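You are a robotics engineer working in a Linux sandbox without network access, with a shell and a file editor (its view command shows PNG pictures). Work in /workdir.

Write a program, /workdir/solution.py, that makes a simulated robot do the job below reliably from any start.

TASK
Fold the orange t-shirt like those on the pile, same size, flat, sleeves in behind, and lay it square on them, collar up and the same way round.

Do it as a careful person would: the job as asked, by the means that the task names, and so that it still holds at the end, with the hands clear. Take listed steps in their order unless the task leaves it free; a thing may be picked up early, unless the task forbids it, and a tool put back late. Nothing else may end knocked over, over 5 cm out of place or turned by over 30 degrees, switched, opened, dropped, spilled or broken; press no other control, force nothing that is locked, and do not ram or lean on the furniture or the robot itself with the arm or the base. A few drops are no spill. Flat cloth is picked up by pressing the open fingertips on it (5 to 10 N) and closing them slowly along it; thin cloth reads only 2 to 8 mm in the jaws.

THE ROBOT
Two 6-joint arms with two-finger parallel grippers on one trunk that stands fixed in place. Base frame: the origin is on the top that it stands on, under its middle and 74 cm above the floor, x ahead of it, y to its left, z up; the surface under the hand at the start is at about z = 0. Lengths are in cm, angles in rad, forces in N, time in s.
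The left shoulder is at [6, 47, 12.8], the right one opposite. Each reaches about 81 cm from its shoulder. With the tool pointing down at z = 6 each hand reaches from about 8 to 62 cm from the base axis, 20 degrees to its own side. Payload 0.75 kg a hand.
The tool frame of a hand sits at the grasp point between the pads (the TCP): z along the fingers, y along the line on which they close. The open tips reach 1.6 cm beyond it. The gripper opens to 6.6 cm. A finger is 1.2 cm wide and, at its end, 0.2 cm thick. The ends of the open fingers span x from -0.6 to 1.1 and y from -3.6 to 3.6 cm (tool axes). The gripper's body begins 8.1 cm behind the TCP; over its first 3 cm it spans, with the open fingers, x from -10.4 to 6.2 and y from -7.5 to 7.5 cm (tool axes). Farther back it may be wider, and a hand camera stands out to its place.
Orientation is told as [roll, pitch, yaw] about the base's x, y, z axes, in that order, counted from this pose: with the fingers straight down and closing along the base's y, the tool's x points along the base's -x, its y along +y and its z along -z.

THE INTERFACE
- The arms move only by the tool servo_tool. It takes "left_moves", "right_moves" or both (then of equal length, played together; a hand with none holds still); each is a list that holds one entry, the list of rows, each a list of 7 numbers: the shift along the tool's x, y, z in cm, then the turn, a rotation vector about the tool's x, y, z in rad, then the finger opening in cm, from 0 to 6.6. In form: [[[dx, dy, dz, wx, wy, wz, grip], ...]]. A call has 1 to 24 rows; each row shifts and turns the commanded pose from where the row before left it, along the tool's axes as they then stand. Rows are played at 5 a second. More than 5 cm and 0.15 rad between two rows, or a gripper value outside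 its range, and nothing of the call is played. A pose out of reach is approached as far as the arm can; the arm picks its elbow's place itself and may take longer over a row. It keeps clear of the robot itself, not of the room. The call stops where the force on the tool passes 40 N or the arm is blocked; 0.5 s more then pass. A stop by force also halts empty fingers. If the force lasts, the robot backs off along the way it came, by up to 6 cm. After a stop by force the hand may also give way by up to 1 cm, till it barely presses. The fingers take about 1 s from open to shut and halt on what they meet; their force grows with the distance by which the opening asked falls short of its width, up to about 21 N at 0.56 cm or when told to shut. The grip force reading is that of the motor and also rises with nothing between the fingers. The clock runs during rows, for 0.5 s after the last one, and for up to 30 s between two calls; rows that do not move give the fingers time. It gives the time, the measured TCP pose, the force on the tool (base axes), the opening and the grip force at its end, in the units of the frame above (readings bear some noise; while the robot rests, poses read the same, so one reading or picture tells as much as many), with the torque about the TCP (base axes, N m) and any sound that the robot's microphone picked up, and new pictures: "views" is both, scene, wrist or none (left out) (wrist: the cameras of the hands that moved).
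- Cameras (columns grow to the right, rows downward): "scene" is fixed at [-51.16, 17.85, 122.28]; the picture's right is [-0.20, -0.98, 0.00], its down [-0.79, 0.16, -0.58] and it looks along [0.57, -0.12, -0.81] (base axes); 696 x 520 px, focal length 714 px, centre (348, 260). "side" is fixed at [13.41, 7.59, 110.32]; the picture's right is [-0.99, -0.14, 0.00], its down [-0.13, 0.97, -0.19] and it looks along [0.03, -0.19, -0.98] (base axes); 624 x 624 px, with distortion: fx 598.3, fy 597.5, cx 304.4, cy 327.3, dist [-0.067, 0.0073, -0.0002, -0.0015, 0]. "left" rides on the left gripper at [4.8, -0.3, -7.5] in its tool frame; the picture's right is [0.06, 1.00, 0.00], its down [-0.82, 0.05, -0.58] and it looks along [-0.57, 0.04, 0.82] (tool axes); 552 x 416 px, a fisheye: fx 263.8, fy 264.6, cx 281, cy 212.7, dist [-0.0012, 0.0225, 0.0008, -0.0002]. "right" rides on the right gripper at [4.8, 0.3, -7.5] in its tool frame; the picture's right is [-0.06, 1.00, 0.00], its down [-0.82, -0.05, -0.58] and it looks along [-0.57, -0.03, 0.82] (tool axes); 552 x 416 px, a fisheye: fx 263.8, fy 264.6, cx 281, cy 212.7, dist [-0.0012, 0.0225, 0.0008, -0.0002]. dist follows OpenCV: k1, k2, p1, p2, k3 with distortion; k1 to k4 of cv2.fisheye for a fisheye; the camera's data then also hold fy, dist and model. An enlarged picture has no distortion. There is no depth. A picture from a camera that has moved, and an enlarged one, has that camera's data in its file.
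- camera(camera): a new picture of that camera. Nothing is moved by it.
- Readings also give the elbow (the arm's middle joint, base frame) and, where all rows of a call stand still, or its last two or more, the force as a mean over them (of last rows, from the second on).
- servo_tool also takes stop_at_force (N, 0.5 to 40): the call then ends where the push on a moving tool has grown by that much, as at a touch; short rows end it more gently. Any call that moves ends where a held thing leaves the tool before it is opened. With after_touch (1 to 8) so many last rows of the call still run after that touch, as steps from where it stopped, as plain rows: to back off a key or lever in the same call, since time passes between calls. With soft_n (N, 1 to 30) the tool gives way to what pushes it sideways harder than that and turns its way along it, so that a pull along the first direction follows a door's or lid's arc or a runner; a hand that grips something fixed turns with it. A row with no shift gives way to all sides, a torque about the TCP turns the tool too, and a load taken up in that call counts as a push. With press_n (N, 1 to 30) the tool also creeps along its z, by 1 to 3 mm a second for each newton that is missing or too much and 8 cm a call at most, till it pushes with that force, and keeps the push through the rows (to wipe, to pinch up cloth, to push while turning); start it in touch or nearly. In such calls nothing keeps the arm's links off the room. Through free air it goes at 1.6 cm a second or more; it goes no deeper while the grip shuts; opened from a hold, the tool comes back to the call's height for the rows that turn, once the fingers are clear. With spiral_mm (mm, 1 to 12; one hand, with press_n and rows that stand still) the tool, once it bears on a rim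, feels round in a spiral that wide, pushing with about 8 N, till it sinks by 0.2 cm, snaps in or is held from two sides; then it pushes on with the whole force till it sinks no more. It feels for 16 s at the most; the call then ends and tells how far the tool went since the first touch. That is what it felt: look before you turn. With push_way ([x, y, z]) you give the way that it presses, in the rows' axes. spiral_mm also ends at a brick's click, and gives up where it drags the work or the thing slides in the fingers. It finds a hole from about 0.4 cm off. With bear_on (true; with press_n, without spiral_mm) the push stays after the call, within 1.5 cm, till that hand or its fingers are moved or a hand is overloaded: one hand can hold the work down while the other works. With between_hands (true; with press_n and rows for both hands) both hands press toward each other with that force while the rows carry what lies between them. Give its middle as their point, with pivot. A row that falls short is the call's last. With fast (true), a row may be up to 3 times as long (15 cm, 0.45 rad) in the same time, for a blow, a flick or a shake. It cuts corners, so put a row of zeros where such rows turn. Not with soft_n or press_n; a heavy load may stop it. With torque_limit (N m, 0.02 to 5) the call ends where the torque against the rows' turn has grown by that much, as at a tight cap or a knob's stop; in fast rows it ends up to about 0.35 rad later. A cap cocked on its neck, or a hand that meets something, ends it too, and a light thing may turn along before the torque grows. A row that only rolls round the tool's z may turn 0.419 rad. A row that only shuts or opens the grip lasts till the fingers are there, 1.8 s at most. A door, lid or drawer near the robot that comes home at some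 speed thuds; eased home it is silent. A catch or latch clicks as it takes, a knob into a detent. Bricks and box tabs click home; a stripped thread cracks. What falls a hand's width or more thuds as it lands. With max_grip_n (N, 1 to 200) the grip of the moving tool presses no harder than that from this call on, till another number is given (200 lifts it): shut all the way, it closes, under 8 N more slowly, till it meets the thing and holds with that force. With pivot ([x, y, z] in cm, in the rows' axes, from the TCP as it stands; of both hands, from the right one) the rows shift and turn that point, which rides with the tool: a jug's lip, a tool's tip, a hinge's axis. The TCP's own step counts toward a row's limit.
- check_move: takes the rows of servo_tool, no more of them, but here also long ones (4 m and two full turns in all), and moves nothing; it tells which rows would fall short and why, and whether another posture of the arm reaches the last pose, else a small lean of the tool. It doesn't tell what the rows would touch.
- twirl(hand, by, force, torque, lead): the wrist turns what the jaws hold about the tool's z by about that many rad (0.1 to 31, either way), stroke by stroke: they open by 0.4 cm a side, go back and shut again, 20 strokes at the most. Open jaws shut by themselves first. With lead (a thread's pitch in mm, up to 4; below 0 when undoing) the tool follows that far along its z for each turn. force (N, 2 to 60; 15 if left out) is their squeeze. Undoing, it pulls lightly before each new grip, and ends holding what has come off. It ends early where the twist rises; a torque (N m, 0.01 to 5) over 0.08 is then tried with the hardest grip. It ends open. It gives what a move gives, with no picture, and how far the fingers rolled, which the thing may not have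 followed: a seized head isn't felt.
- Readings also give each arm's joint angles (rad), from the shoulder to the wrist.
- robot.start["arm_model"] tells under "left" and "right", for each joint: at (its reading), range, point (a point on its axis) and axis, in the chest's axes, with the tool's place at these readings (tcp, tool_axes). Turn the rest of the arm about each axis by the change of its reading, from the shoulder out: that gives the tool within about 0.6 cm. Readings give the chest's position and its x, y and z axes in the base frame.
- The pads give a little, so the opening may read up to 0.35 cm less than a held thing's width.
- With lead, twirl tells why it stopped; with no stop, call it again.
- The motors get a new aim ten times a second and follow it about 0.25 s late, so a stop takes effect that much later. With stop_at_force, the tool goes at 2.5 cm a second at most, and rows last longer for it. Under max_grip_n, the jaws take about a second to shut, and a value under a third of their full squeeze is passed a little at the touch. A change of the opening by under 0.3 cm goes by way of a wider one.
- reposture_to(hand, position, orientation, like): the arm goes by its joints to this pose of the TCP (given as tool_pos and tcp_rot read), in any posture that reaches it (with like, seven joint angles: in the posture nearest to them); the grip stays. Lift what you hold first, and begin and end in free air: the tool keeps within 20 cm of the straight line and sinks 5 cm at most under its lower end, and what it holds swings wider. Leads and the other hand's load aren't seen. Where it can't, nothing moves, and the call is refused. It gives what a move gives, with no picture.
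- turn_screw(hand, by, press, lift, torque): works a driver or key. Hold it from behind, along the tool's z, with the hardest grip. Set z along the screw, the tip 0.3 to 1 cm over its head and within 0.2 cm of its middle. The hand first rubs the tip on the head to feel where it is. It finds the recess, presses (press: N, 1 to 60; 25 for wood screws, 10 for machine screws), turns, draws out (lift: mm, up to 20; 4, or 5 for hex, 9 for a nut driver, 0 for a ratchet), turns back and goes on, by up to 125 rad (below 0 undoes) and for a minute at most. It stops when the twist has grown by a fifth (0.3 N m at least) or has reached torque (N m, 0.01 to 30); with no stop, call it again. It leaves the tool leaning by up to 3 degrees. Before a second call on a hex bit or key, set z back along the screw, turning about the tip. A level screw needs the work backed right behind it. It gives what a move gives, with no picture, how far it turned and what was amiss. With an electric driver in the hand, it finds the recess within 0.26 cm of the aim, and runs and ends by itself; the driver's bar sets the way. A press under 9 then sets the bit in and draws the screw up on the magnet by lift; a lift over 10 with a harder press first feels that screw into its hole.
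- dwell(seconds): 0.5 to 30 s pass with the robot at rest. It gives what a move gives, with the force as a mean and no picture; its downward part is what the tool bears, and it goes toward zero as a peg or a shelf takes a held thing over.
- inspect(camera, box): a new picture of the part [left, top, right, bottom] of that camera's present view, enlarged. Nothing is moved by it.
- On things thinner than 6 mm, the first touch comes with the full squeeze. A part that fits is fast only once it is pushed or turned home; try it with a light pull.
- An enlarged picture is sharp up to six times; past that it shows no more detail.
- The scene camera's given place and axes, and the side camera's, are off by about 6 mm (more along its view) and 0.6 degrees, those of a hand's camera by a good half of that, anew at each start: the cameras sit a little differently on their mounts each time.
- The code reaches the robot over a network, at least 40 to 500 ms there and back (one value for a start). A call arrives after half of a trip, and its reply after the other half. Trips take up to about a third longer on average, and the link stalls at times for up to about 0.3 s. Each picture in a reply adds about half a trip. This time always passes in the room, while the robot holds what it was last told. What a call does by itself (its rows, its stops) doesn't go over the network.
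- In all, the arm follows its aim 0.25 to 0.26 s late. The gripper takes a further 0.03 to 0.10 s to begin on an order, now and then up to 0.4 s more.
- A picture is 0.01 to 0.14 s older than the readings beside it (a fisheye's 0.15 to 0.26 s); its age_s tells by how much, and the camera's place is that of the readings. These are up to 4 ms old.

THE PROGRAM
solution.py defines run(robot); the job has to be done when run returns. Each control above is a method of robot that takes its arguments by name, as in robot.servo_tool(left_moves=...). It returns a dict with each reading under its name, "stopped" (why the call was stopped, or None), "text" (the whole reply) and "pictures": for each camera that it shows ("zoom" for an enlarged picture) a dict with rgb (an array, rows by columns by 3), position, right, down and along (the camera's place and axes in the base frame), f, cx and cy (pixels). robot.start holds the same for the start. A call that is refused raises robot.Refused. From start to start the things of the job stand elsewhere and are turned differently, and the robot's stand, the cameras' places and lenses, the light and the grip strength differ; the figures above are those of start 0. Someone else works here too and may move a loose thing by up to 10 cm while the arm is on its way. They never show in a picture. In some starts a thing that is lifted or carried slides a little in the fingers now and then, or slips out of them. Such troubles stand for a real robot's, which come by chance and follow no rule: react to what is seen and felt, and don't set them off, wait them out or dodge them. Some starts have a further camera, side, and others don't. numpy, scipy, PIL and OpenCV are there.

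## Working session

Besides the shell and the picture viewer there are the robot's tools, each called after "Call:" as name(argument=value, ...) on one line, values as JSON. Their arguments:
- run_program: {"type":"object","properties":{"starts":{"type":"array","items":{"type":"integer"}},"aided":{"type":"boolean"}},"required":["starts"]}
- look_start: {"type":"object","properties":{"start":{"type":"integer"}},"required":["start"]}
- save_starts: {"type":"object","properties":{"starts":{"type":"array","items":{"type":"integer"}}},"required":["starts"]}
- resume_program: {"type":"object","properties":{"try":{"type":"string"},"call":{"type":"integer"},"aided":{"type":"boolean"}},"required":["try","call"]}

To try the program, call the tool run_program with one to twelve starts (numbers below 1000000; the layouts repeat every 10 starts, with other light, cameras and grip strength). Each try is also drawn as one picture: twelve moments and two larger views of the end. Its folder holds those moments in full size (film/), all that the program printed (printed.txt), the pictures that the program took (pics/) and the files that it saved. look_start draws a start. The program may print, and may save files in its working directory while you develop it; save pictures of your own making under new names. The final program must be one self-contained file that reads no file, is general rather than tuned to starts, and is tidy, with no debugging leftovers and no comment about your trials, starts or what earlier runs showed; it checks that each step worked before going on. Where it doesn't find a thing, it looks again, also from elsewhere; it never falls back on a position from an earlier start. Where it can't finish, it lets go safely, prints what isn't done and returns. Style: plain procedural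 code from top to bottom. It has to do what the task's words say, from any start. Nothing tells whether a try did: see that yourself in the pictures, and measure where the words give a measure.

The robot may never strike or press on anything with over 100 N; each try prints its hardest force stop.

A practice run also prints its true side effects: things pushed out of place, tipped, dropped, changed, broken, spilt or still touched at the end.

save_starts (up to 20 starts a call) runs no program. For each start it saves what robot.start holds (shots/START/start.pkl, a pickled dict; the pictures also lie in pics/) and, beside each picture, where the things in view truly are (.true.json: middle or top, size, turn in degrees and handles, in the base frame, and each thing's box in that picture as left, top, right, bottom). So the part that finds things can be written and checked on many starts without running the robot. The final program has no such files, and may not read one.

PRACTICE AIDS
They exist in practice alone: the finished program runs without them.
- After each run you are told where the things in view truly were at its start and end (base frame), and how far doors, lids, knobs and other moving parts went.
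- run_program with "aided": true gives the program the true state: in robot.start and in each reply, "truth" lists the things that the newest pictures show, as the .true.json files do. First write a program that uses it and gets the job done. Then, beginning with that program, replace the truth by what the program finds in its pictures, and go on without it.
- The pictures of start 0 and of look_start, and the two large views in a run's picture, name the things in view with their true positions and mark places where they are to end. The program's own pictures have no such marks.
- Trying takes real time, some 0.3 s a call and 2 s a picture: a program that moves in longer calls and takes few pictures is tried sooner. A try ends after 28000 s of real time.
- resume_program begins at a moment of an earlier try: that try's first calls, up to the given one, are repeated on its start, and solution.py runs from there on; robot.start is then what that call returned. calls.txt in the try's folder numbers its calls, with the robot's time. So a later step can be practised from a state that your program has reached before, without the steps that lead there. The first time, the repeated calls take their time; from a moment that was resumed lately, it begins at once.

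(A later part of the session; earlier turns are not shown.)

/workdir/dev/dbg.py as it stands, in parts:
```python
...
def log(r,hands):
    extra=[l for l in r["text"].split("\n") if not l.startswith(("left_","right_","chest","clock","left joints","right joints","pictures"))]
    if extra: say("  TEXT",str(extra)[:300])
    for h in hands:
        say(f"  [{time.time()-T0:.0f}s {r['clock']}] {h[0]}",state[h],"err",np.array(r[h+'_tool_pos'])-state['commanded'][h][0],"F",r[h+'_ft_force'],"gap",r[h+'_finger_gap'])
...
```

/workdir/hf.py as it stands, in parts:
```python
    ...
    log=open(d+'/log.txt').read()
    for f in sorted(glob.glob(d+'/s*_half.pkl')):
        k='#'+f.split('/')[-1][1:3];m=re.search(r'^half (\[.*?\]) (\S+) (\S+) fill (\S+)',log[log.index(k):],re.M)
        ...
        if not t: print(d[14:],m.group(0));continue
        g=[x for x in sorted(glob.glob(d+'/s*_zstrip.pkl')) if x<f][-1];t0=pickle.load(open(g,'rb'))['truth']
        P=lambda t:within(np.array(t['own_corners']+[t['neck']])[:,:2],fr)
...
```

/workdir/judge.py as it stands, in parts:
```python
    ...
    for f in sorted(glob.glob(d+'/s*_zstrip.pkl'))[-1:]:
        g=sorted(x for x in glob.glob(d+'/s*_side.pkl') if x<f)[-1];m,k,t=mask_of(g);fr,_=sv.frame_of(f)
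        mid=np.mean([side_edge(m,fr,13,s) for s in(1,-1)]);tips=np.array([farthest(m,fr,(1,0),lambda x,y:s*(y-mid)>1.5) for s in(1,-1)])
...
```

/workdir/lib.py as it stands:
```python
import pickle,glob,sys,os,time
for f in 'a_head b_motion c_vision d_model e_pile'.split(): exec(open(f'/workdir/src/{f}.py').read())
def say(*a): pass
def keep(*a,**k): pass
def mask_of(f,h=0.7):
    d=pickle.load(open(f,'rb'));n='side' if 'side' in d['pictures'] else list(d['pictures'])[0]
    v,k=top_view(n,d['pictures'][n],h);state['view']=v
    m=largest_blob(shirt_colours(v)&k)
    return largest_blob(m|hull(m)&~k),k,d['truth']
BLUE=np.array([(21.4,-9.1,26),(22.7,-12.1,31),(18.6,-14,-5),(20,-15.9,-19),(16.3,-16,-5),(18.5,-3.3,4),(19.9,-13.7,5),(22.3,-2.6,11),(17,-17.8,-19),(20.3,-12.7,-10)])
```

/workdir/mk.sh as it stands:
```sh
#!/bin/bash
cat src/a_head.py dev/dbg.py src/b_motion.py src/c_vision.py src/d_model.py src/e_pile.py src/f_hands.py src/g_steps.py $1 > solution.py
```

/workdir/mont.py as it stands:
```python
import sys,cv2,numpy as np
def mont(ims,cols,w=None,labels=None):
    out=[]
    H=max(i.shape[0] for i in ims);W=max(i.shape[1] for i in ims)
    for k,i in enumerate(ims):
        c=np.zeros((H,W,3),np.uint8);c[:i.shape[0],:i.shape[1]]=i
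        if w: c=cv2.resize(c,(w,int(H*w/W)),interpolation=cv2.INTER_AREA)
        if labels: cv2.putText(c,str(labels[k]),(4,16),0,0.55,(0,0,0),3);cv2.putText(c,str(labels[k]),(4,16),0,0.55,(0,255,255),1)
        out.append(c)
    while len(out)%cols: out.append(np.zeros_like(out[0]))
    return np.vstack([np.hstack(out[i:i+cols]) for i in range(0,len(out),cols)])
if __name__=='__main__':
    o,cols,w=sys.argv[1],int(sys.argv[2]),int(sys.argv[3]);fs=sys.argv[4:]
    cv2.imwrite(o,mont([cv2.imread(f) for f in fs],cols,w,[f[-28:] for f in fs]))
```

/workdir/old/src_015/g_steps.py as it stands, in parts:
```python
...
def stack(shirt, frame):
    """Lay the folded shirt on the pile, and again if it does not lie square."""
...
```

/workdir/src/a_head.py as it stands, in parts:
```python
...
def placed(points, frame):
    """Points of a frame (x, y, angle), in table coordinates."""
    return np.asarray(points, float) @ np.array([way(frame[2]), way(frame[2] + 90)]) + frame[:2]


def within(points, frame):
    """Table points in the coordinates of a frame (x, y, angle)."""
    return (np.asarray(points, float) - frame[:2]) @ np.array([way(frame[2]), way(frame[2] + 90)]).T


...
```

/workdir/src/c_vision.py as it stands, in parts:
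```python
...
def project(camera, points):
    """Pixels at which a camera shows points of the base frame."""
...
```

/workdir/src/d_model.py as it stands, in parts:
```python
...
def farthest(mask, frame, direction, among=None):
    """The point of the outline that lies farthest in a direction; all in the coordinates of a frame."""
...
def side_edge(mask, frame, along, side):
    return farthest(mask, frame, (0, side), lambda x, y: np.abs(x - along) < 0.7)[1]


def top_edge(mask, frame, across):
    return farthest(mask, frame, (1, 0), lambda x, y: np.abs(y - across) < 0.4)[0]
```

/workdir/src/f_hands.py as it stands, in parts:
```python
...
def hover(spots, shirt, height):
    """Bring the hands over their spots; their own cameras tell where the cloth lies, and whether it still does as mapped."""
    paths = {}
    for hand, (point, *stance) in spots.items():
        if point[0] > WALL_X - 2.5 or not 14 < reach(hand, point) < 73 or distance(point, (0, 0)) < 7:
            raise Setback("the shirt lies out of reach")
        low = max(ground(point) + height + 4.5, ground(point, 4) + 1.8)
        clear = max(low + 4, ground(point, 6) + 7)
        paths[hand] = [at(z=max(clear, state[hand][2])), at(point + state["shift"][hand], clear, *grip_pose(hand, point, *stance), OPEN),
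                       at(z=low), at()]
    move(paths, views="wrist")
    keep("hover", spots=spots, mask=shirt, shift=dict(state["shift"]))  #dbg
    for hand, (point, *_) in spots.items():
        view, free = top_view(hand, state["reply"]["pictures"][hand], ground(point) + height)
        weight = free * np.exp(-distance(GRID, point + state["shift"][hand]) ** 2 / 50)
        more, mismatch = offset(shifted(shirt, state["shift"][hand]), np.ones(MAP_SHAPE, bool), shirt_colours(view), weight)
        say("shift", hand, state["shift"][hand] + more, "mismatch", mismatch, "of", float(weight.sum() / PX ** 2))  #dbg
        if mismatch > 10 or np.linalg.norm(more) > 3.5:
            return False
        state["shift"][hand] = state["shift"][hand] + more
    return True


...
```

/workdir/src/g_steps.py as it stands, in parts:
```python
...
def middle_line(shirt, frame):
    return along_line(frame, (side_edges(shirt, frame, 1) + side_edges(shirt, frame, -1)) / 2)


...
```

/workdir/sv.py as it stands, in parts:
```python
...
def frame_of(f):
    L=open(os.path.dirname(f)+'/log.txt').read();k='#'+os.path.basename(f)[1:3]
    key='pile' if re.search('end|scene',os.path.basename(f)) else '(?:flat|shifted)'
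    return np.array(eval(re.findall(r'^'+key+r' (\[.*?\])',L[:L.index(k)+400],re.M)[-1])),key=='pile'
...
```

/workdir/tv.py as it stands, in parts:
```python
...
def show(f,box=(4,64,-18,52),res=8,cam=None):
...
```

View /workdir/v/a.png

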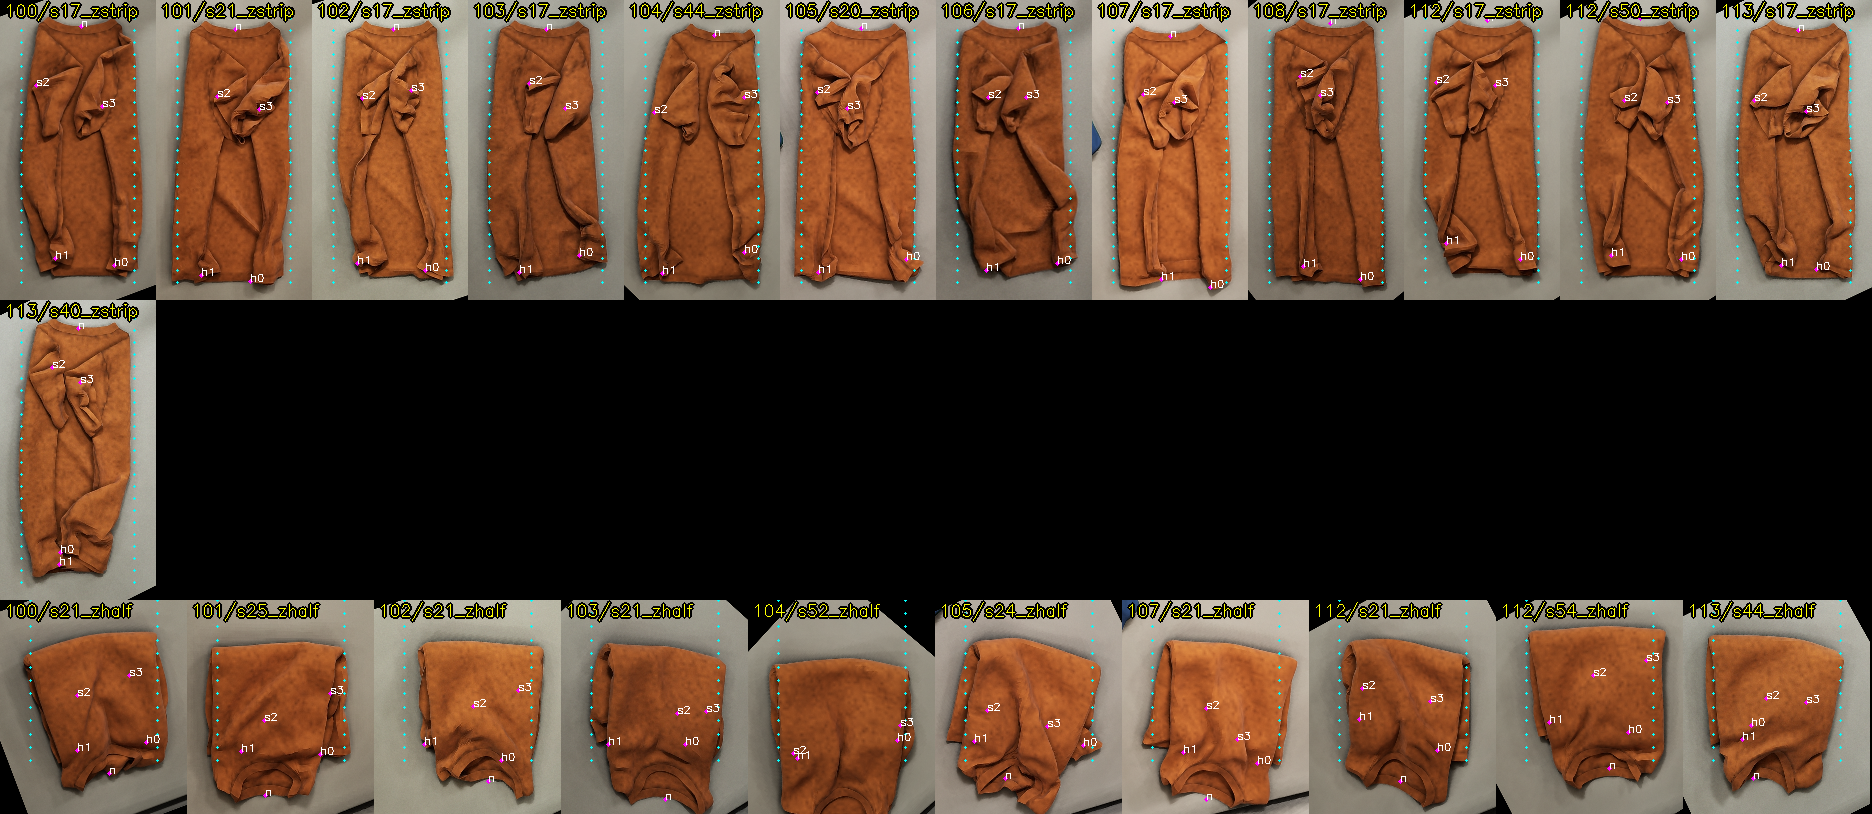

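```bash
cd /workdir && for s in 100 101 102 103 104 105; do echo "== $s"; awk '/zstrip/{f=1} f{print} / zhalf /{if(f)exit}' runs/016_start$s/log.txt | grep -A12 "^pinched" | grep -v "27.0, 54\|30.0, -38\|zhalf" | tail -n 11 | cut -c1-150; done; BOX="(28,64,-16,30)" python3 tv.py 5 8 runs/016_start*/s*_over.pkl
```

```text
== 100
pinched at [19.3, -5.9] [19.8, 5.1] crease -2.0
  [1463s 186.5] l [18.2, 29.5, 7.6, 74.4, -1.5, -5.4, 0.0] err [-0.2, 0.4, -1.0] F [-1.9, -0.5, -3.3] gap 0.2
  [1463s 186.5] r [14.8, 17.2, 7.5, 85.5, 2.9, 34.1, 0.0] err [-0.1, -0.7, -3.6] F [-0.7, -1.1, -3.5] gap 0.3
  [1494s 190.5] l [57.3, 15.7, 2.2, 74.4, 0.0, 0.0, 0.0] err [-0.0, -0.2, -1.6] F [8.8, -6.2, -1.2] gap 0.2
  [1494s 190.5] r [53.8, 4.5, 2.2, 85.5, 6.6, 37.4, 0.0] err [-0.1, -0.1, -1.0] F [-13.5, -9.7, 2.8] gap 0.4
#19 over [[54.2, 17.1, 0.9], [50.9, 7.4, 1.0], [43.4, 10.8, 0.5], [44.1, 19.0, 1.5]] [55.4, 9.5, 1.8] 5.0
  [1523s 193.6] l [55.4, 16.9, 12.0, 74.4, 0.0, 0.0, 3.5] err [-0.1, 0.1, -2.2] F [-0.1, 0.8, -3.3] gap 3.5
  [1523s 193.6] r [52.8, 0.9, 12.0, 85.5, 6.6, 37.4, 3.5] err [0.0, -0.3, -2.9] F [-0.9, -0.8, -3.9] gap 3.5
#20 half [[53.2, 17.9, 1.1], [50.7, 7.9, 1.3], [43.0, 10.8, 0.5], [43.0, 19.1, 1.4]] [55.6, 11.2, 0.9] 4.9
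half [45.6, 14.5, -1.9] 21.5 20.0 fill 86.8 collar -1.2 -3.4
== 101
pinched at [17.6, -5.8] [17.0, 6.3] crease -2.6
  [1366s 190.4] l [19.2, 28.8, 7.4, 78.1, -1.2, -5.5, 0.0] err [0.2, 0.2, -1.0] F [-1.1, -2.8, -4.2] gap 0.4
  [1366s 190.4] r [15.8, 15.0, 7.0, 84.4, 3.5, 34.1, 0.0] err [0.3, -0.6, -3.1] F [-0.7, 4.5, -2.9] gap 0.4
  [1399s 194.3] l [55.1, 11.7, 2.2, 78.1, 0.0, 0.0, 0.0] err [0.1, -0.1, -0.4] F [2.7, -2.8, 3.4] gap 0.4
  [1399s 194.3] r [50.1, 0.1, 2.2, 84.4, 6.6, 37.4, 0.0] err [0.1, -0.0, -0.7] F [-8.8, -7.0, 2.7] gap 0.4
#23 over [[54.1, 13.8, 0.7], [49.4, 2.9, 0.6], [46.3, 7.9, 0.9], [46.1, 18.5, 1.6]] [51.7, 6.7, 2.3] 4.5
  [1426s 197.7] l [54.2, 12.4, 12.0, 78.1, 0.0, 0.0, 3.5] err [0.4, -0.1, -2.1] F [13.4, -9.8, 1.1] gap 3.5
  [1426s 197.7] r [49.5, -3.2, 12.0, 84.4, 6.6, 37.4, 3.5] err [0.0, -0.2, -2.8] F [1.8, 1.1, -2.8] gap 3.5
#24 half [[53.7, 13.9, 0.9], [48.9, 3.1, 0.9], [45.9, 8.0, 0.8], [45.9, 18.7, 1.6]] [56.4, 4.0, 0.7] 4.4
half [46.7, 9.8, -18.4] 23.1 21.4 fill 87.6 collar -5.1 -1.4
== 102
pinched at [18.5, -8.0] [19.4, 3.0] crease -2.7
  [1453s 167.2] l [18.2, 27.6, 7.6, 72.3, -1.7, -5.3, 0.0] err [-0.2, 0.4, -1.0] F [-0.9, -1.8, -3.2] gap 0.5
  [1453s 167.2] r [11.8, 17.0, 7.8, 86.0, 2.7, 34.2, 0.0] err [0.3, -0.5, -3.2] F [-0.1, 2.8, -2.9] gap 0.3
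  [1485s 170.9] l [56.6, 12.8, 2.2, 72.3, 0.0, 0.0, 0.0] err [-0.1, 0.1, -1.5] F [8.7, -6.8, -0.2] gap 0.5
  [1485s 170.9] r [51.9, 2.9, 2.2, 86.0, 6.6, 37.4, 0.0] err [-0.3, 0.0, -0.7] F [-10.1, -8.4, 2.9] gap 0.4
#19 over [[52.9, 9.1, 0.8], [46.4, -0.6, 1.6], [43.6, 8.5, 0.5], [44.3, 15.7, 1.5]] [53.5, 7.7, 2.0] 4.9
  [1509s 173.5] l [55.0, 13.9, 12.0, 72.3, 0.0, 0.0, 3.5] err [-0.1, 0.2, -2.6] F [-0.5, -0.3, -3.7] gap 3.5
  [1509s 173.5] r [51.3, -0.5, 12.0, 86.0, 6.6, 37.4, 3.5] err [-0.1, -0.2, -2.7] F [0.7, 0.7, -4.7] gap 3.5
#20 half [[52.4, 8.7, 0.9], [45.2, -0.6, 1.8], [43.3, 8.5, 0.5], [44.0, 15.6, 1.5]] [54.3, 5.6, 0.2] 4.8
half [45.0, 8.2, -29.7] 22.5 18.5 fill 83.6 collar -2.9 4.5
== 103
pinched at [17.5, -8.2] [17.5, 3.8] crease -2.7
  [1426s 167.1] l [21.5, 25.6, 7.3, 61.1, -2.7, -4.9, 0.0] err [-0.1, 0.2, -1.0] F [-1.5, -0.7, -5.3] gap 0.4
  [1426s 167.1] r [14.0, 16.3, 7.2, 84.2, 3.6, 34.1, 0.0] err [0.5, -0.3, -2.7] F [1.5, 12.1, -1.6] gap 0.5
  [1456s 170.6] l [56.0, 6.5, 2.2, 61.1, 0.0, 0.0, 0.0] err [-0.1, -0.0, -0.1] F [0.6, -1.5, 2.8] gap 0.4
  [1456s 170.6] r [48.3, -1.3, 2.2, 84.2, 6.6, 37.4, 0.0] err [-0.1, -0.5, -0.7] F [-7.7, -6.5, 2.5] gap 0.5
#19 over [[51.1, 5.2, 1.0], [45.7, -4.5, 1.0], [46.3, 6.5, 0.5], [48.6, 10.1, 3.1]] [51.2, 2.8, 2.8] 4.8
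  [1481s 173.2] l [54.3, 7.8, 12.0, 61.1, 0.0, 0.0, 3.5] err [0.2, 0.2, -2.2] F [8.1, -6.3, -1.1] gap 3.5
  [1481s 173.2] r [47.7, -4.6, 12.0, 84.2, 6.6, 37.4, 3.5] err [-0.0, -0.3, -2.4] F [-0.6, -0.9, -4.3] gap 3.5
#20 half [[50.6, 5.2, 1.4], [44.7, -4.6, 1.1], [46.1, 6.6, 0.5], [48.0, 10.4, 3.1]] [56.1, -1.7, 0.2] 4.7
half [46.2, 2.7, -35.5] 24.5 19.7 fill 82.6 collar -6.6 2.9
== 104
pinched at [18.8, -6.4] [19.1, 5.2] crease -3.4
  [2676s 425.4] l [24.2, 27.5, 7.8, 49.3, -3.6, -4.2, 0.0] err [0.3, -0.0, -0.6] F [1.2, 1.1, -4.7] gap 0.3
  [2676s 425.4] r [16.4, 17.8, 7.7, 82.7, 4.7, 36.3, 0.0] err [-0.3, -0.1, -1.6] F [0.9, 6.6, -2.3] gap 0.3
  [2705s 429.3] l [56.8, -0.2, 2.2, 49.3, 0.0, 0.0, 0.0] err [0.6, -0.2, 0.4] F [0.5, -0.2, 2.2] gap 0.3
  [2705s 429.3] r [48.3, -9.1, 2.2, 82.7, 6.6, 37.4, 0.0] err [-0.3, 0.4, 0.7] F [0.5, 0.6, 2.7] gap 0.3
#50 over [[53.2, 6.4, 2.2], [44.8, -6.4, 0.9], [43.9, -6.5, 1.4], [51.6, 8.1, 2.0]] [52.7, -4.5, 2.6] 5.0
  [2720s 431.9] l [54.0, 2.4, 12.0, 49.3, 0.0, 0.0, 3.5] err [0.4, -0.1, -1.8] F [4.2, -4.8, -2.3] gap 3.5
  [2720s 431.9] r [47.7, -12.5, 12.0, 82.7, 6.6, 37.4, 3.5] err [-0.5, 0.1, -1.0] F [-1.1, -1.6, -4.4] gap 3.5
#51 half [[52.9, 6.6, 2.3], [44.8, -6.3, 0.9], [43.9, -6.3, 1.4], [51.5, 8.3, 1.9]] [56.9, -9.2, 0.2] 4.8
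half [48.2, -0.2, -39.8] 26.6 21.1 fill 82.6 collar -7.5 0.5
== 105
pinched at [16.9, -7.9] [16.8, 4.4] crease -3.1
  [1303s 163.9] l [20.3, 29.2, 7.3, 81.4, -0.8, -5.5, 0.0] err [-0.3, 0.2, -1.1] F [-1.7, -3.3, -4.5] gap 0.5
  [1303s 163.9] r [15.1, 17.7, 7.1, 83.3, 4.1, 34.0, 0.0] err [0.4, -0.5, -3.0] F [0.6, 7.0, -3.6] gap 0.3
  [1355s 167.7] l [57.7, 17.5, 2.2, 81.4, 0.0, 0.0, 0.0] err [-0.1, -0.2, -1.4] F [7.1, -6.0, 1.7] gap 0.5
  [1355s 167.7] r [52.0, 7.3, 2.2, 83.3, 6.6, 37.4, 0.0] err [-0.0, -0.1, -0.3] F [-4.2, -3.6, 4.0] gap 0.3
#22 over [[55.6, 19.8, 1.6], [50.8, 5.7, 0.1], [47.0, 8.5, 2.0], [50.9, 16.3, 0.4]] [53.8, 13.2, 2.8] 5.4
  [1381s 170.2] l [55.6, 18.7, 12.0, 81.4, 0.0, 0.0, 3.5] err [-0.0, 0.3, -2.4] F [-0.3, 1.1, -3.6] gap 3.5
  [1381s 170.2] r [51.0, 3.6, 12.0, 83.3, 6.6, 37.4, 3.5] err [-0.0, -0.3, -2.9] F [-0.7, -1.3, -4.1] gap 3.6
#23 half [[54.2, 20.1, 2.0], [48.9, 4.7, 0.9], [45.1, 7.9, 2.0], [49.9, 15.8, 0.5]] [55.5, 7.6, 3.0] 4.9
half [48.7, 12.8, -33.7] 24.6 22.8 fill 76.1 collar -6.7 3.8
```

View /workdir/v/a.png

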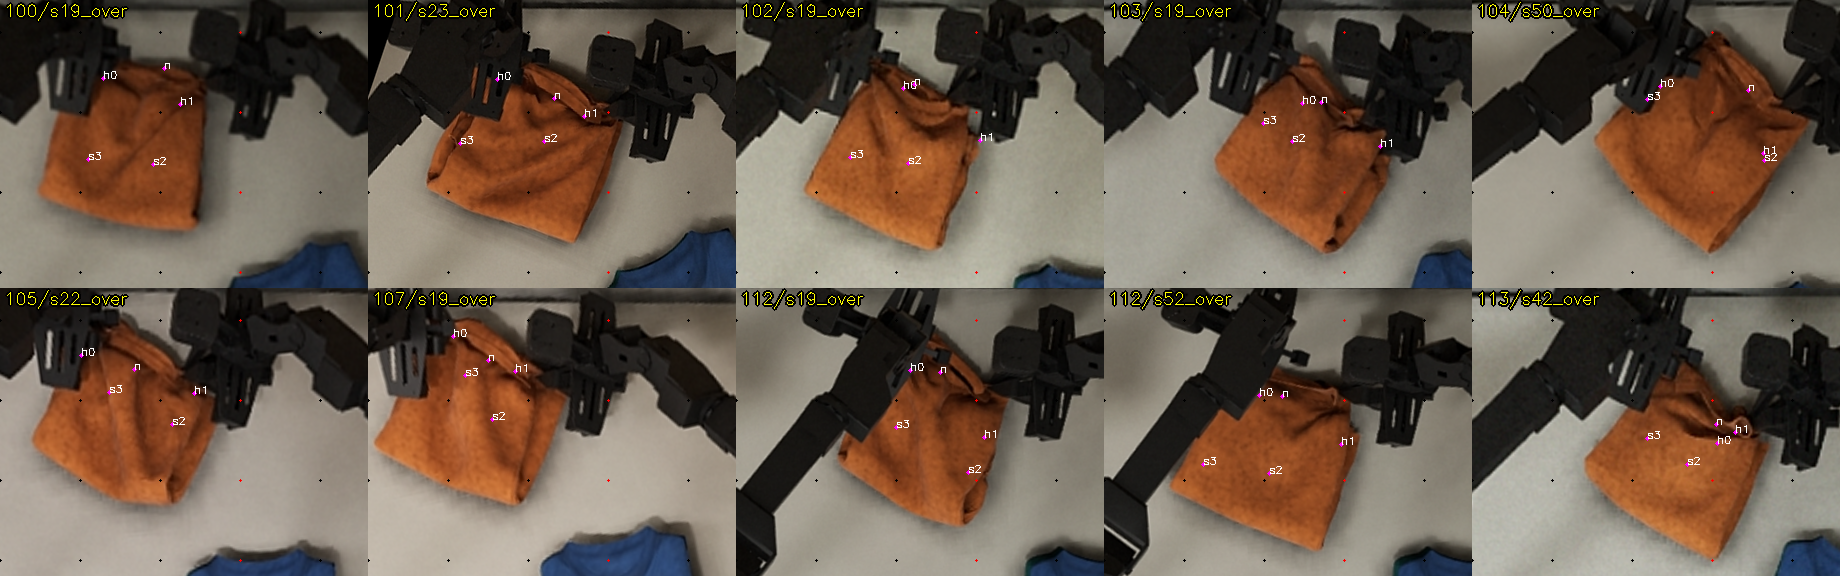

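```bash
cd /workdir && cat > hv.py <<'E'
"""halves in the swing's frame, with numbers"""
from lib import *
from mont import mont
import sv
exec(open('src/f_hands.py').read());exec(open('src/g_steps.py').read())
ims=[];Ls=[]
for f in sorted(glob.glob(f'runs/{sys.argv[1]}_start*/s*_zhalf.pkl')):
    d=os.path.dirname(f);log=open(d+'/log.txt').read()
    if 'variant -1' in log or 'variant 0.1' in log: continue
    z=[x for x in sorted(glob.glob(d+'/s*_zstrip.pkl')) if x<f][-1]
    g=[x for x in sorted(glob.glob(d+'/s*_side.pkl')) if x<z][-1];m,k,t0=mask_of(g);fr=middle_line(m,sv.frame_of(z)[0])
    top=farthest(m,fr,(1,0))[0]
    h=[x for x in sorted(glob.glob(d+'/s*_half.pkl')) if x<f][-1];m2,k,t=mask_of(h,1.5)
    ys=np.arange(-6,6.1,1.);sl,c=np.polyfit(ys,[top_edge(m2,fr,y) for y in ys],1)
    E=np.array([[side_edge(m2,fr,c-a,s) for a in(3,9,15)] for s in(1,-1)])
    seg=log[:log.index('#'+os.path.basename(f)[1:3])];p=re.findall(r'^pinched at (.*) crease',seg,re.M)[-1];sh=re.findall(r'^shift \w+ (\[.*?\])',seg,re.M)[-2:]
    seg=seg[seg.index('#'+os.path.basename(z)[1:3]):]
    print(f[5:8],f[14:-14],'hovers',seg.count('hover'),p,'top',round(top,1),*sh,'crease',round(top-c,1),'ang',round(np.degrees(sl)),'W',np.round(E[0]-E[1],1),'mid',np.round(E.mean(0),1),'neck',*[round(within(u['neck'][:2],fr)[1],1) for u in(t0,t)])
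    cam=pickle.load(open(f,'rb'))['pictures']['zoom'];res=8
    xs=0-(np.arange(32*res)+.5)/res;ys=14-(np.arange(28*res)+.5)/res
    G=placed(np.stack(np.meshgrid(xs,ys,indexing='ij'),-1),fr)
    im=cv2.remap(cam['rgb'],project(cam,np.dstack([G,np.full(G.shape[:2],1.5)])).astype(np.float32),None,cv2.INTER_CUBIC)[...,::-1].copy()
    for y in(-9,0,9): im[::8,int((14-y)*res)]=(255,255,0)
    ims.append(im);Ls.append(f[6:8]+' '+f[14:-14])
cv2.imwrite('v/a.png',mont(ims,7,None,Ls))
E
python3 hv.py '01[456]'
```

```text
014 0 hovers 1 [18.1, -7.6] [19.3, 5.2] top 21.7 [0.8, 0.6] [1.6, -1.0] crease 23.6 ang -4 W [19.5 20.5 20.1] mid [ 0.4 -0.2  0.2] neck -0.7 -0.5
014 2 hovers 1 [16.6, -7.4] [14.8, 5.6] top 19.1 [0.8, 0.8] [0.4, 1.2] crease 23.3 ang 2 W [19.6 21.  18.8] mid [0.4 0.6 0.2] neck -1.7 -0.7
014 23 hovers 1 [17.8, -7.1] [18.9, 6.7] top 21.3 [0.0, 0.8] [-0.6, 2.2] crease 23.2 ang -5 W [20.2 20.6 19.3] mid [ 0.6  0.1 -0.1] neck 0.5 -1.3
014 8 hovers 1 [18.3, -7.2] [16.9, 6.4] top 20.9 [-1.0, -2.0] [-1.0, -1.0] crease 21.9 ang -8 W [19.6 19.8 19.2] mid [ 0.8  0.4 -0.5] neck -0.9 -1.4
014 9 hovers 1 [17.9, -7.3] [18.2, 5.0] top 21.3 [-0.4, 0.8] [-0.2, -0.4] crease 22.8 ang 1 W [19.3 19.9 18.3] mid [ 0.7  0.  -0.1] neck 0.2 1.9
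015 1 hovers 1 [18.8, -6.4] [18.5, 5.4] top 21.6 [-0.4, 1.2] [0.0, -0.4] crease 25.4 ang 0 W [19.1 18.5 18.3] mid [ 0.2 -0.2 -0.4] neck -0.7 -2.2
015 22 hovers 2 [19.4, -5.8] [17.6, 6.4] top 21.1 [0.2, 1.0] [-1.2, 0.8] crease 26.8 ang 9 W [19.1 19.  19.8] mid [0.2 0.1 0.4] neck -1.9 1.8
015 3 hovers 1 [17.6, -7.3] [18.6, 5.3] top 21.7 [-0.2, 0.0] [-0.4, 1.2] crease 24.6 ang -1 W [19.8 19.7 20.5] mid [0.6 0.6 0.4] neck 1.1 1.3
015 4 hovers 1 [17.1, -6.8] [19.2, 5.8] top 20.8 [-0.4, 0.4] [-1.4, 0.2] crease 26.3 ang -5 W [20.4 20.7 18.6] mid [ 1.4  1.1 -0.6] neck 1.6 0.8
015 6 hovers 2 [19.2, -5.6] [17.2, 8.0] top 21.8 [-0.6, -0.4] [0.4, -1.0] crease 27.2 ang -2 W [19.1 20.4 21.1] mid [1.3 1.  0.9] neck 0.6 1.5
016 100 hovers 1 [19.3, -5.9] [19.8, 5.1] top 22.0 [0.2, -0.2] [0.8, -1.2] crease 25.3 ang -6 W [20.1 19.9 17.7] mid [ 1.4  0.3 -0.7] neck -0.1 -0.9
016 101 hovers 1 [17.6, -5.8] [17.0, 6.3] top 21.5 [-0.6, 0.2] [1.0, -1.2] crease 26.0 ang -5 W [20.5 20.7 21.1] mid [ 0.   0.3 -0.7] neck 0.9 0.9
016 102 hovers 1 [18.5, -8.0] [19.4, 3.0] top 21.4 [0.2, -0.4] [-0.6, 0.0] crease 25.8 ang 7 W [18.3 18.  16.3] mid [-0.7 -0.   0.2] neck -1.4 -0.2
016 103 hovers 1 [17.5, -8.2] [17.5, 3.8] top 21.4 [0.2, -0.2] [-0.8, 2.0] crease 26.3 ang 6 W [19.4 19.4 17. ] mid [-1.  -0.3 -1.3] neck -1.3 -1.3
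016 104 hovers 3 [18.8, -6.4] [19.1, 5.2] top 20.7 [-0.2, -0.8] [-0.6, -1.4] crease 27.7 ang -1 W [20.7 21.1 18.5] mid [ 0.4 -0.3 -0.5] neck -1.1 -0.2
016 105 hovers 1 [16.9, -7.9] [16.8, 4.4] top 21.1 [-0.2, -1.0] [-1.2, 0.2] crease 25.4 ang 9 W [20.1 20.8 22.5] mid [-0.6  0.4  0.4] neck -0.8 3.2
016 107 hovers 1 [17.2, -5.5] [16.8, 6.7] top 20.6 [0.6, 0.6] [0.2, 0.8] crease 25.2 ang 5 W [20.5 20.4 20.9] mid [-0.9  0.1  1.1] neck 0.8 2.1
016 112 hovers 1 [18.9, -7.2] [18.6, 3.4] top 21.4 [-1.0, 0.8] [-2.0, 0.8] crease 25.7 ang 8 W [18.9 18.2 17.7] mid [-0.6 -1.  -1.1] neck -1.5 0.3
016 112 hovers 1 [18.4, -6.4] [20.4, 4.7] top 22.6 [-1.0, 0.8] [-2.0, 0.8] crease 24.8 ang 1 W [20.1 19.4 18.8] mid [-0.2  0.  -0.2] neck -0.6 -1.2
016 113 hovers 1 [18.4, -6.9] [17.3, 5.3] top 21.5 [-0.2, -0.8] [-1.2, 1.4] crease 25.1 ang 2 W [20.2 19.2 17.4] mid [-0.6 -0.3 -0.3] neck 0.6 1.6
```

View /workdir/v/a.png

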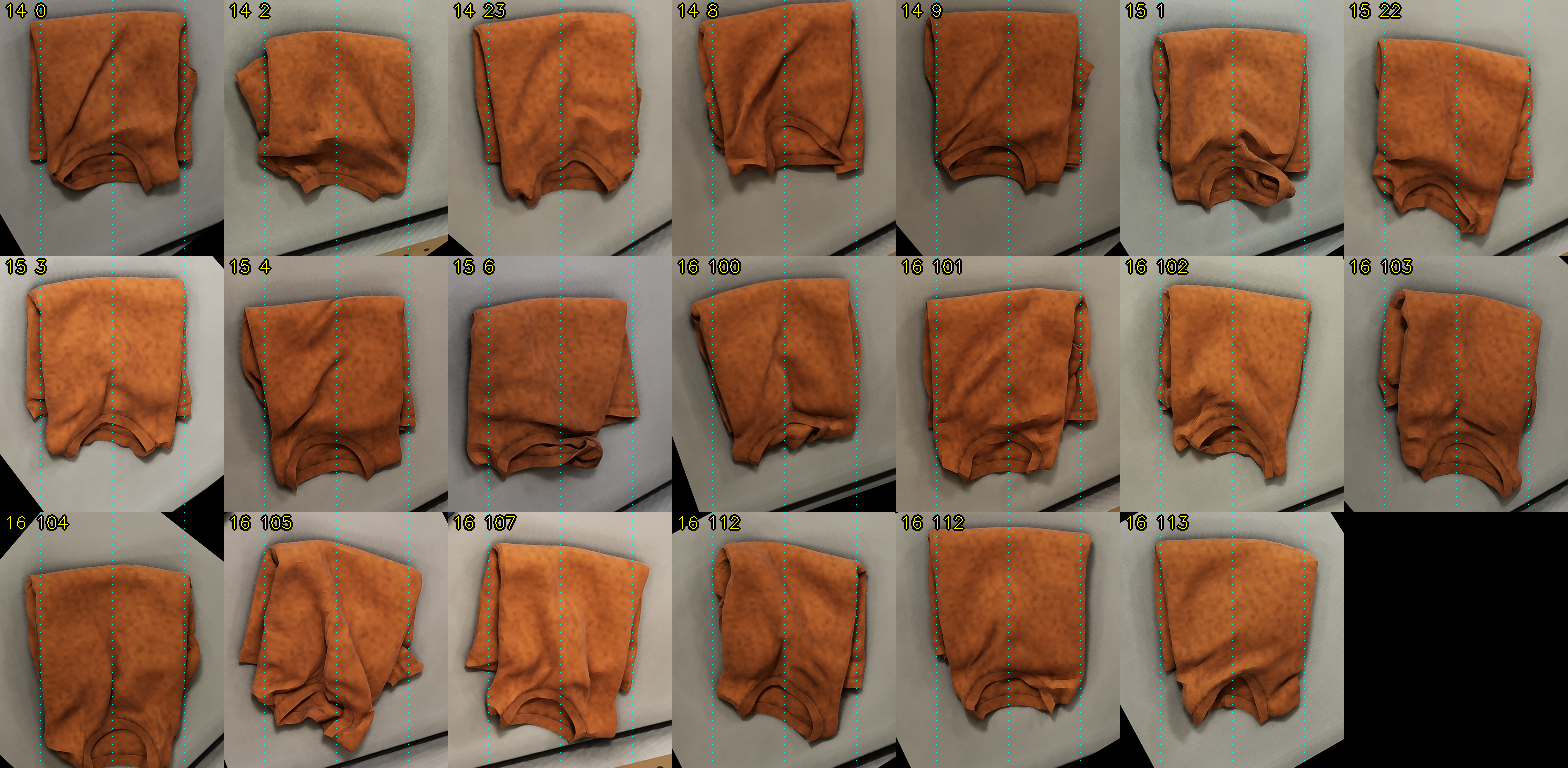

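```bash
cd /workdir && python3 hv.py '01[456]' > /tmp/hv.txt; python3 - <<'E'
import re,numpy as np
X=[];Y=[];N=[]
for l in open('/tmp/hv.txt'):
    b=[eval(x) for x in re.findall(r'\[[^\]]*,[^\]]*\]',l)];ang=float(re.search(r'ang (\S+)',l).group(1))
    if l.startswith(('015 6','014 2 ')): continue
    X.append([1,b[0][0]-b[1][0],(b[0][1]+b[1][1])/2,(np.array(b[2])-b[3])@[-.9,.43],l.startswith('014')]);Y.append(ang);N.append(l[:8])
X=np.array(X,float);Y=np.array(Y);c,res,_,_=np.linalg.lstsq(X,Y,rcond=None);s=np.sqrt(res/(len(Y)-5))
print(np.round(c,2),np.round(s*np.sqrt(np.diag(np.linalg.inv(X.T@X))),2),s,Y.std());print(dict(zip(N,np.round(Y-X@c).tolist())))
E
grep -n "ends = " old/src_014/g_steps.py; for s in 108 104; do echo "== $s"; awk '/zstrip/{f=1} f{print} /SETBACK| over /{if(f)exit}' runs/016_start$s/log.txt | grep "0.0\] err\|pinched\|TEXT"  | cut -c1-150; done
```

```text
[-0.59  1.81 -2.63 -1.44 -4.62] [1.47 0.96 1.28 0.96 2.37] [4.05523967] 5.403759550900707
{'014 0 ho': 2.0, '014 23 h': 0.0, '014 8 ho': -7.0, '014 9 ho': 5.0, '015 1 ho': 0.0, '015 22 h': 5.0, '015 3 ho': -2.0, '015 4 ho': -3.0, '016 100 ': -4.0, '016 101 ': -2.0, '016 102 ': 1.0, '016 103 ': -2.0, '016 104 ': -2.0, '016 105 ': 3.0, '016 107 ': 6.0, '016 112 ': 2.0, '016 113 ': -4.0}
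162:    ends = {hand: placed([x, 2 * line - y + np.clip(0.5 * (y - line), -2.4, 2.4)], frame) for hand, (x, y) in held.items()}
236:    ends = {hand: placed([2 * crease - x, y], frame) for hand, (x, y) in held.items()}
== 108
  [1394s 173.7] l [16.8, 25.9, 0.1, 55.5, -3.4, -4.9, 0.0] err [1.0, -0.6, 0.4] F [1.6, -0.5, 18.5] gap 0.2
  [1394s 173.7] r [10.6, 17.4, -0.1, 84.8, 3.1, 33.9, 0.0] err [1.6, 0.4, 0.9] F [1.7, 0.7, 12.9] gap 0.3
pinched at [19.1, -7.4] [19.1, 3.3] crease -2.5
  TEXT ['stopped in row 3 (left hand): the held thing left the tool; the commanded pose is now the measured one']
  [1407s 175.3] l [19.3, 24.2, 7.7, 55.5, -3.2, -4.6, 0.0] err [-1.0, 1.2, -4.2] F [2.3, 0.5, 3.3] gap 0.0
  [1407s 175.3] r [13.1, 15.8, 7.5, 84.8, 3.3, 34.1, 0.0] err [-1.0, 0.5, -5.6] F [-0.5, -3.1, 1.2] gap 0.3
  [1416s 176.8] l [19.3, 24.2, 7.7, 55.5, -3.2, -4.6, 0.0] err [-0.5, 0.3, -0.8] F [1.0, 0.4, -3.5] gap 0.0
  [1416s 176.8] r [13.1, 15.8, 7.5, 84.8, 3.3, 34.1, 0.0] err [-0.2, -0.3, -1.9] F [-0.1, 0.2, -4.3] gap 0.3
  [1426s 178.1] l [16.8, 25.9, 1.5, 55.5, -3.2, -4.6, 0.0] err [-0.0, -0.2, 0.2] F [1.3, 0.4, 2.2] gap 0.0
  [1426s 178.1] r [10.6, 17.4, 1.5, 84.8, 3.3, 34.1, 0.0] err [0.1, -0.4, -0.2] F [0.5, -11.8, 2.2] gap 0.3
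  [1511s 197.9] l [14.6, 25.2, 0.2, 58.0, -3.2, -5.1, 0.0] err [0.3, -0.3, 0.4] F [1.3, 0.3, 11.1] gap 0.1
  [1511s 197.9] r [9.4, 16.0, 0.0, 85.6, 2.6, 33.9, 0.0] err [0.7, 0.5, 0.9] F [1.7, 3.5, 5.8] gap 0.3
pinched at [20.9, -7.1] [20.1, 3.9] crease -1.6
  TEXT ['stopped in row 3 (left hand): the held thing left the tool; the commanded pose is now the measured one']
  [1525s 199.5] l [17.2, 23.6, 7.8, 58.0, -3.0, -4.7, 0.0] err [-1.7, 1.1, -4.5] F [1.1, -0.2, 1.6] gap 0.0
  [1525s 199.5] r [11.9, 14.5, 7.4, 85.6, 2.9, 34.1, 0.0] err [-1.8, 1.0, -4.7] F [-0.3, -1.3, 3.3] gap 0.3
  [1535s 200.8] l [17.2, 23.6, 7.8, 58.0, -3.0, -4.7, 0.0] err [-0.6, 0.5, -0.8] F [-1.6, 0.1, -3.6] gap 0.0
  [1535s 200.8] r [11.9, 14.5, 7.4, 85.6, 2.9, 34.1, 0.0] err [-0.2, -0.2, -1.8] F [-0.3, -0.2, -3.4] gap 0.3
  [1545s 202.2] l [14.6, 25.2, 1.5, 58.0, -3.0, -4.7, 0.0] err [-0.2, -0.1, 0.2] F [1.8, -0.1, 2.1] gap 0.0
  [1545s 202.2] r [9.4, 16.0, 1.5, 85.6, 2.9, 34.1, 0.0] err [-0.1, -0.4, -0.0] F [0.4, -9.2, 1.9] gap 0.3
  [1680s 226.5] l [12.6, 25.0, 0.2, 60.0, -3.0, -5.2, 0.0] err [0.3, -0.6, 0.4] F [2.2, 0.4, 13.1] gap 0.2
  [1680s 226.5] r [7.9, 15.6, 0.0, 87.0, 1.8, 34.0, 0.0] err [0.6, 0.7, 0.9] F [1.3, 0.2, 5.3] gap 0.4
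pinched at [21.9, -6.5] [21.5, 4.2] crease -0.4
  TEXT ['stopped in row 3 (left hand): the held thing left the tool; the commanded pose is now the measured one']
  [1701s 228.1] l [15.2, 23.5, 7.8, 60.0, -2.8, -4.9, 0.0] err [-1.4, 0.9, -3.9] F [1.2, 0.2, 2.5] gap 0.0
  [1701s 228.1] r [10.4, 14.2, 7.5, 87.0, 2.1, 34.2, 0.0] err [-1.6, 0.8, -4.2] F [0.1, -2.3, 2.1] gap 0.3
  [1709s 229.4] l [15.2, 23.5, 7.8, 60.0, -2.8, -4.9, 0.0] err [-0.6, 0.5, -0.9] F [-1.1, -0.3, -3.3] gap 0.0
  [1709s 229.4] r [10.4, 14.2, 7.5, 87.0, 2.1, 34.2, 0.0] err [-0.2, -0.1, -1.7] F [0.2, 6.1, -2.9] gap 0.3
  [1719s 230.8] l [12.6, 25.0, 1.5, 60.0, -2.8, -4.9, 0.0] err [-0.1, 0.1, 0.2] F [1.3, -0.4, 1.6] gap 0.0
  [1719s 230.8] r [7.9, 15.6, 1.5, 87.0, 2.1, 34.2, 0.0] err [-0.0, -0.3, -0.4] F [1.3, -10.6, 2.2] gap 0.3
== 104
  [2570s 393.0] l [25.2, 31.4, -0.0, 45.4, -4.2, -4.3, 0.0] err [0.6, -0.2, -0.0] F [1.9, -1.4, 0.3] gap 0.0
  [2570s 393.0] r [16.3, 22.6, -0.4, 81.1, 7.2, 45.9, 0.0] err [-0.0, 0.1, 0.8] F [-0.4, 1.9, 3.9] gap 0.2
  [2607s 406.5] l [23.6, 30.4, 0.0, 46.8, -4.1, -4.4, 0.0] err [0.7, -0.3, 0.0] F [1.6, 0.2, 1.6] gap 0.0
  [2607s 406.5] r [15.2, 21.3, -0.6, 81.8, 5.9, 41.1, 0.0] err [0.1, 0.1, 1.0] F [0.1, 3.1, 4.2] gap 0.2
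  [2666s 424.2] l [21.9, 29.5, -0.0, 49.3, -3.9, -4.6, 0.0] err [0.7, -0.3, 0.1] F [0.9, -1.2, 2.9] gap 0.4
  [2666s 424.2] r [14.1, 19.8, -0.6, 82.7, 4.6, 36.2, 0.0] err [0.3, 0.2, 1.1] F [0.5, -1.2, 6.7] gap 0.3
pinched at [18.8, -6.4] [19.1, 5.2] crease -3.4
  [2676s 425.4] l [24.2, 27.5, 7.8, 49.3, -3.6, -4.2, 0.0] err [0.3, -0.0, -0.6] F [1.2, 1.1, -4.7] gap 0.3
  [2676s 425.4] r [16.4, 17.8, 7.7, 82.7, 4.7, 36.3, 0.0] err [-0.3, -0.1, -1.6] F [0.9, 6.6, -2.3] gap 0.3
  [2705s 429.3] l [56.8, -0.2, 2.2, 49.3, 0.0, 0.0, 0.0] err [0.6, -0.2, 0.4] F [0.5, -0.2, 2.2] gap 0.3
  [2705s 429.3] r [48.3, -9.1, 2.2, 82.7, 6.6, 37.4, 0.0] err [-0.3, 0.4, 0.7] F [0.5, 0.6, 2.7] gap 0.3
```

```bash
cd /workdir && cat > rs.py <<'E'
"""restart sequences"""
import sys,glob,os,re
from tv import *
ims=[];L=[]
for d in sys.argv[2:]:
    rows=[]
    for f in sorted(glob.glob(d+'/s*.pkl'),key=lambda f:int(re.search(r'/s(\d+)_',f).group(1))):
        k=f.split('_')[-1][:-4]
        if k=='start': rows.append({})
        if k in('start','dragged','diag','rect'): rows[-1][k]=f
    for r in rows[int(sys.argv[1]):]:
        for k in('start','dragged','diag','rect'):
            ims.append(show(r[k],box=(8,64,-24,46),res=3.2) if k in r else np.zeros((10,10,3),np.uint8));L.append(r[k][14:-4].replace('_start','') if k=='start' else '')
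cv2.imwrite('v/a.png',mont(ims,8,None,L))
E
python3 rs.py 1 runs/016_start10[01235]
```

```text
(no output)
```

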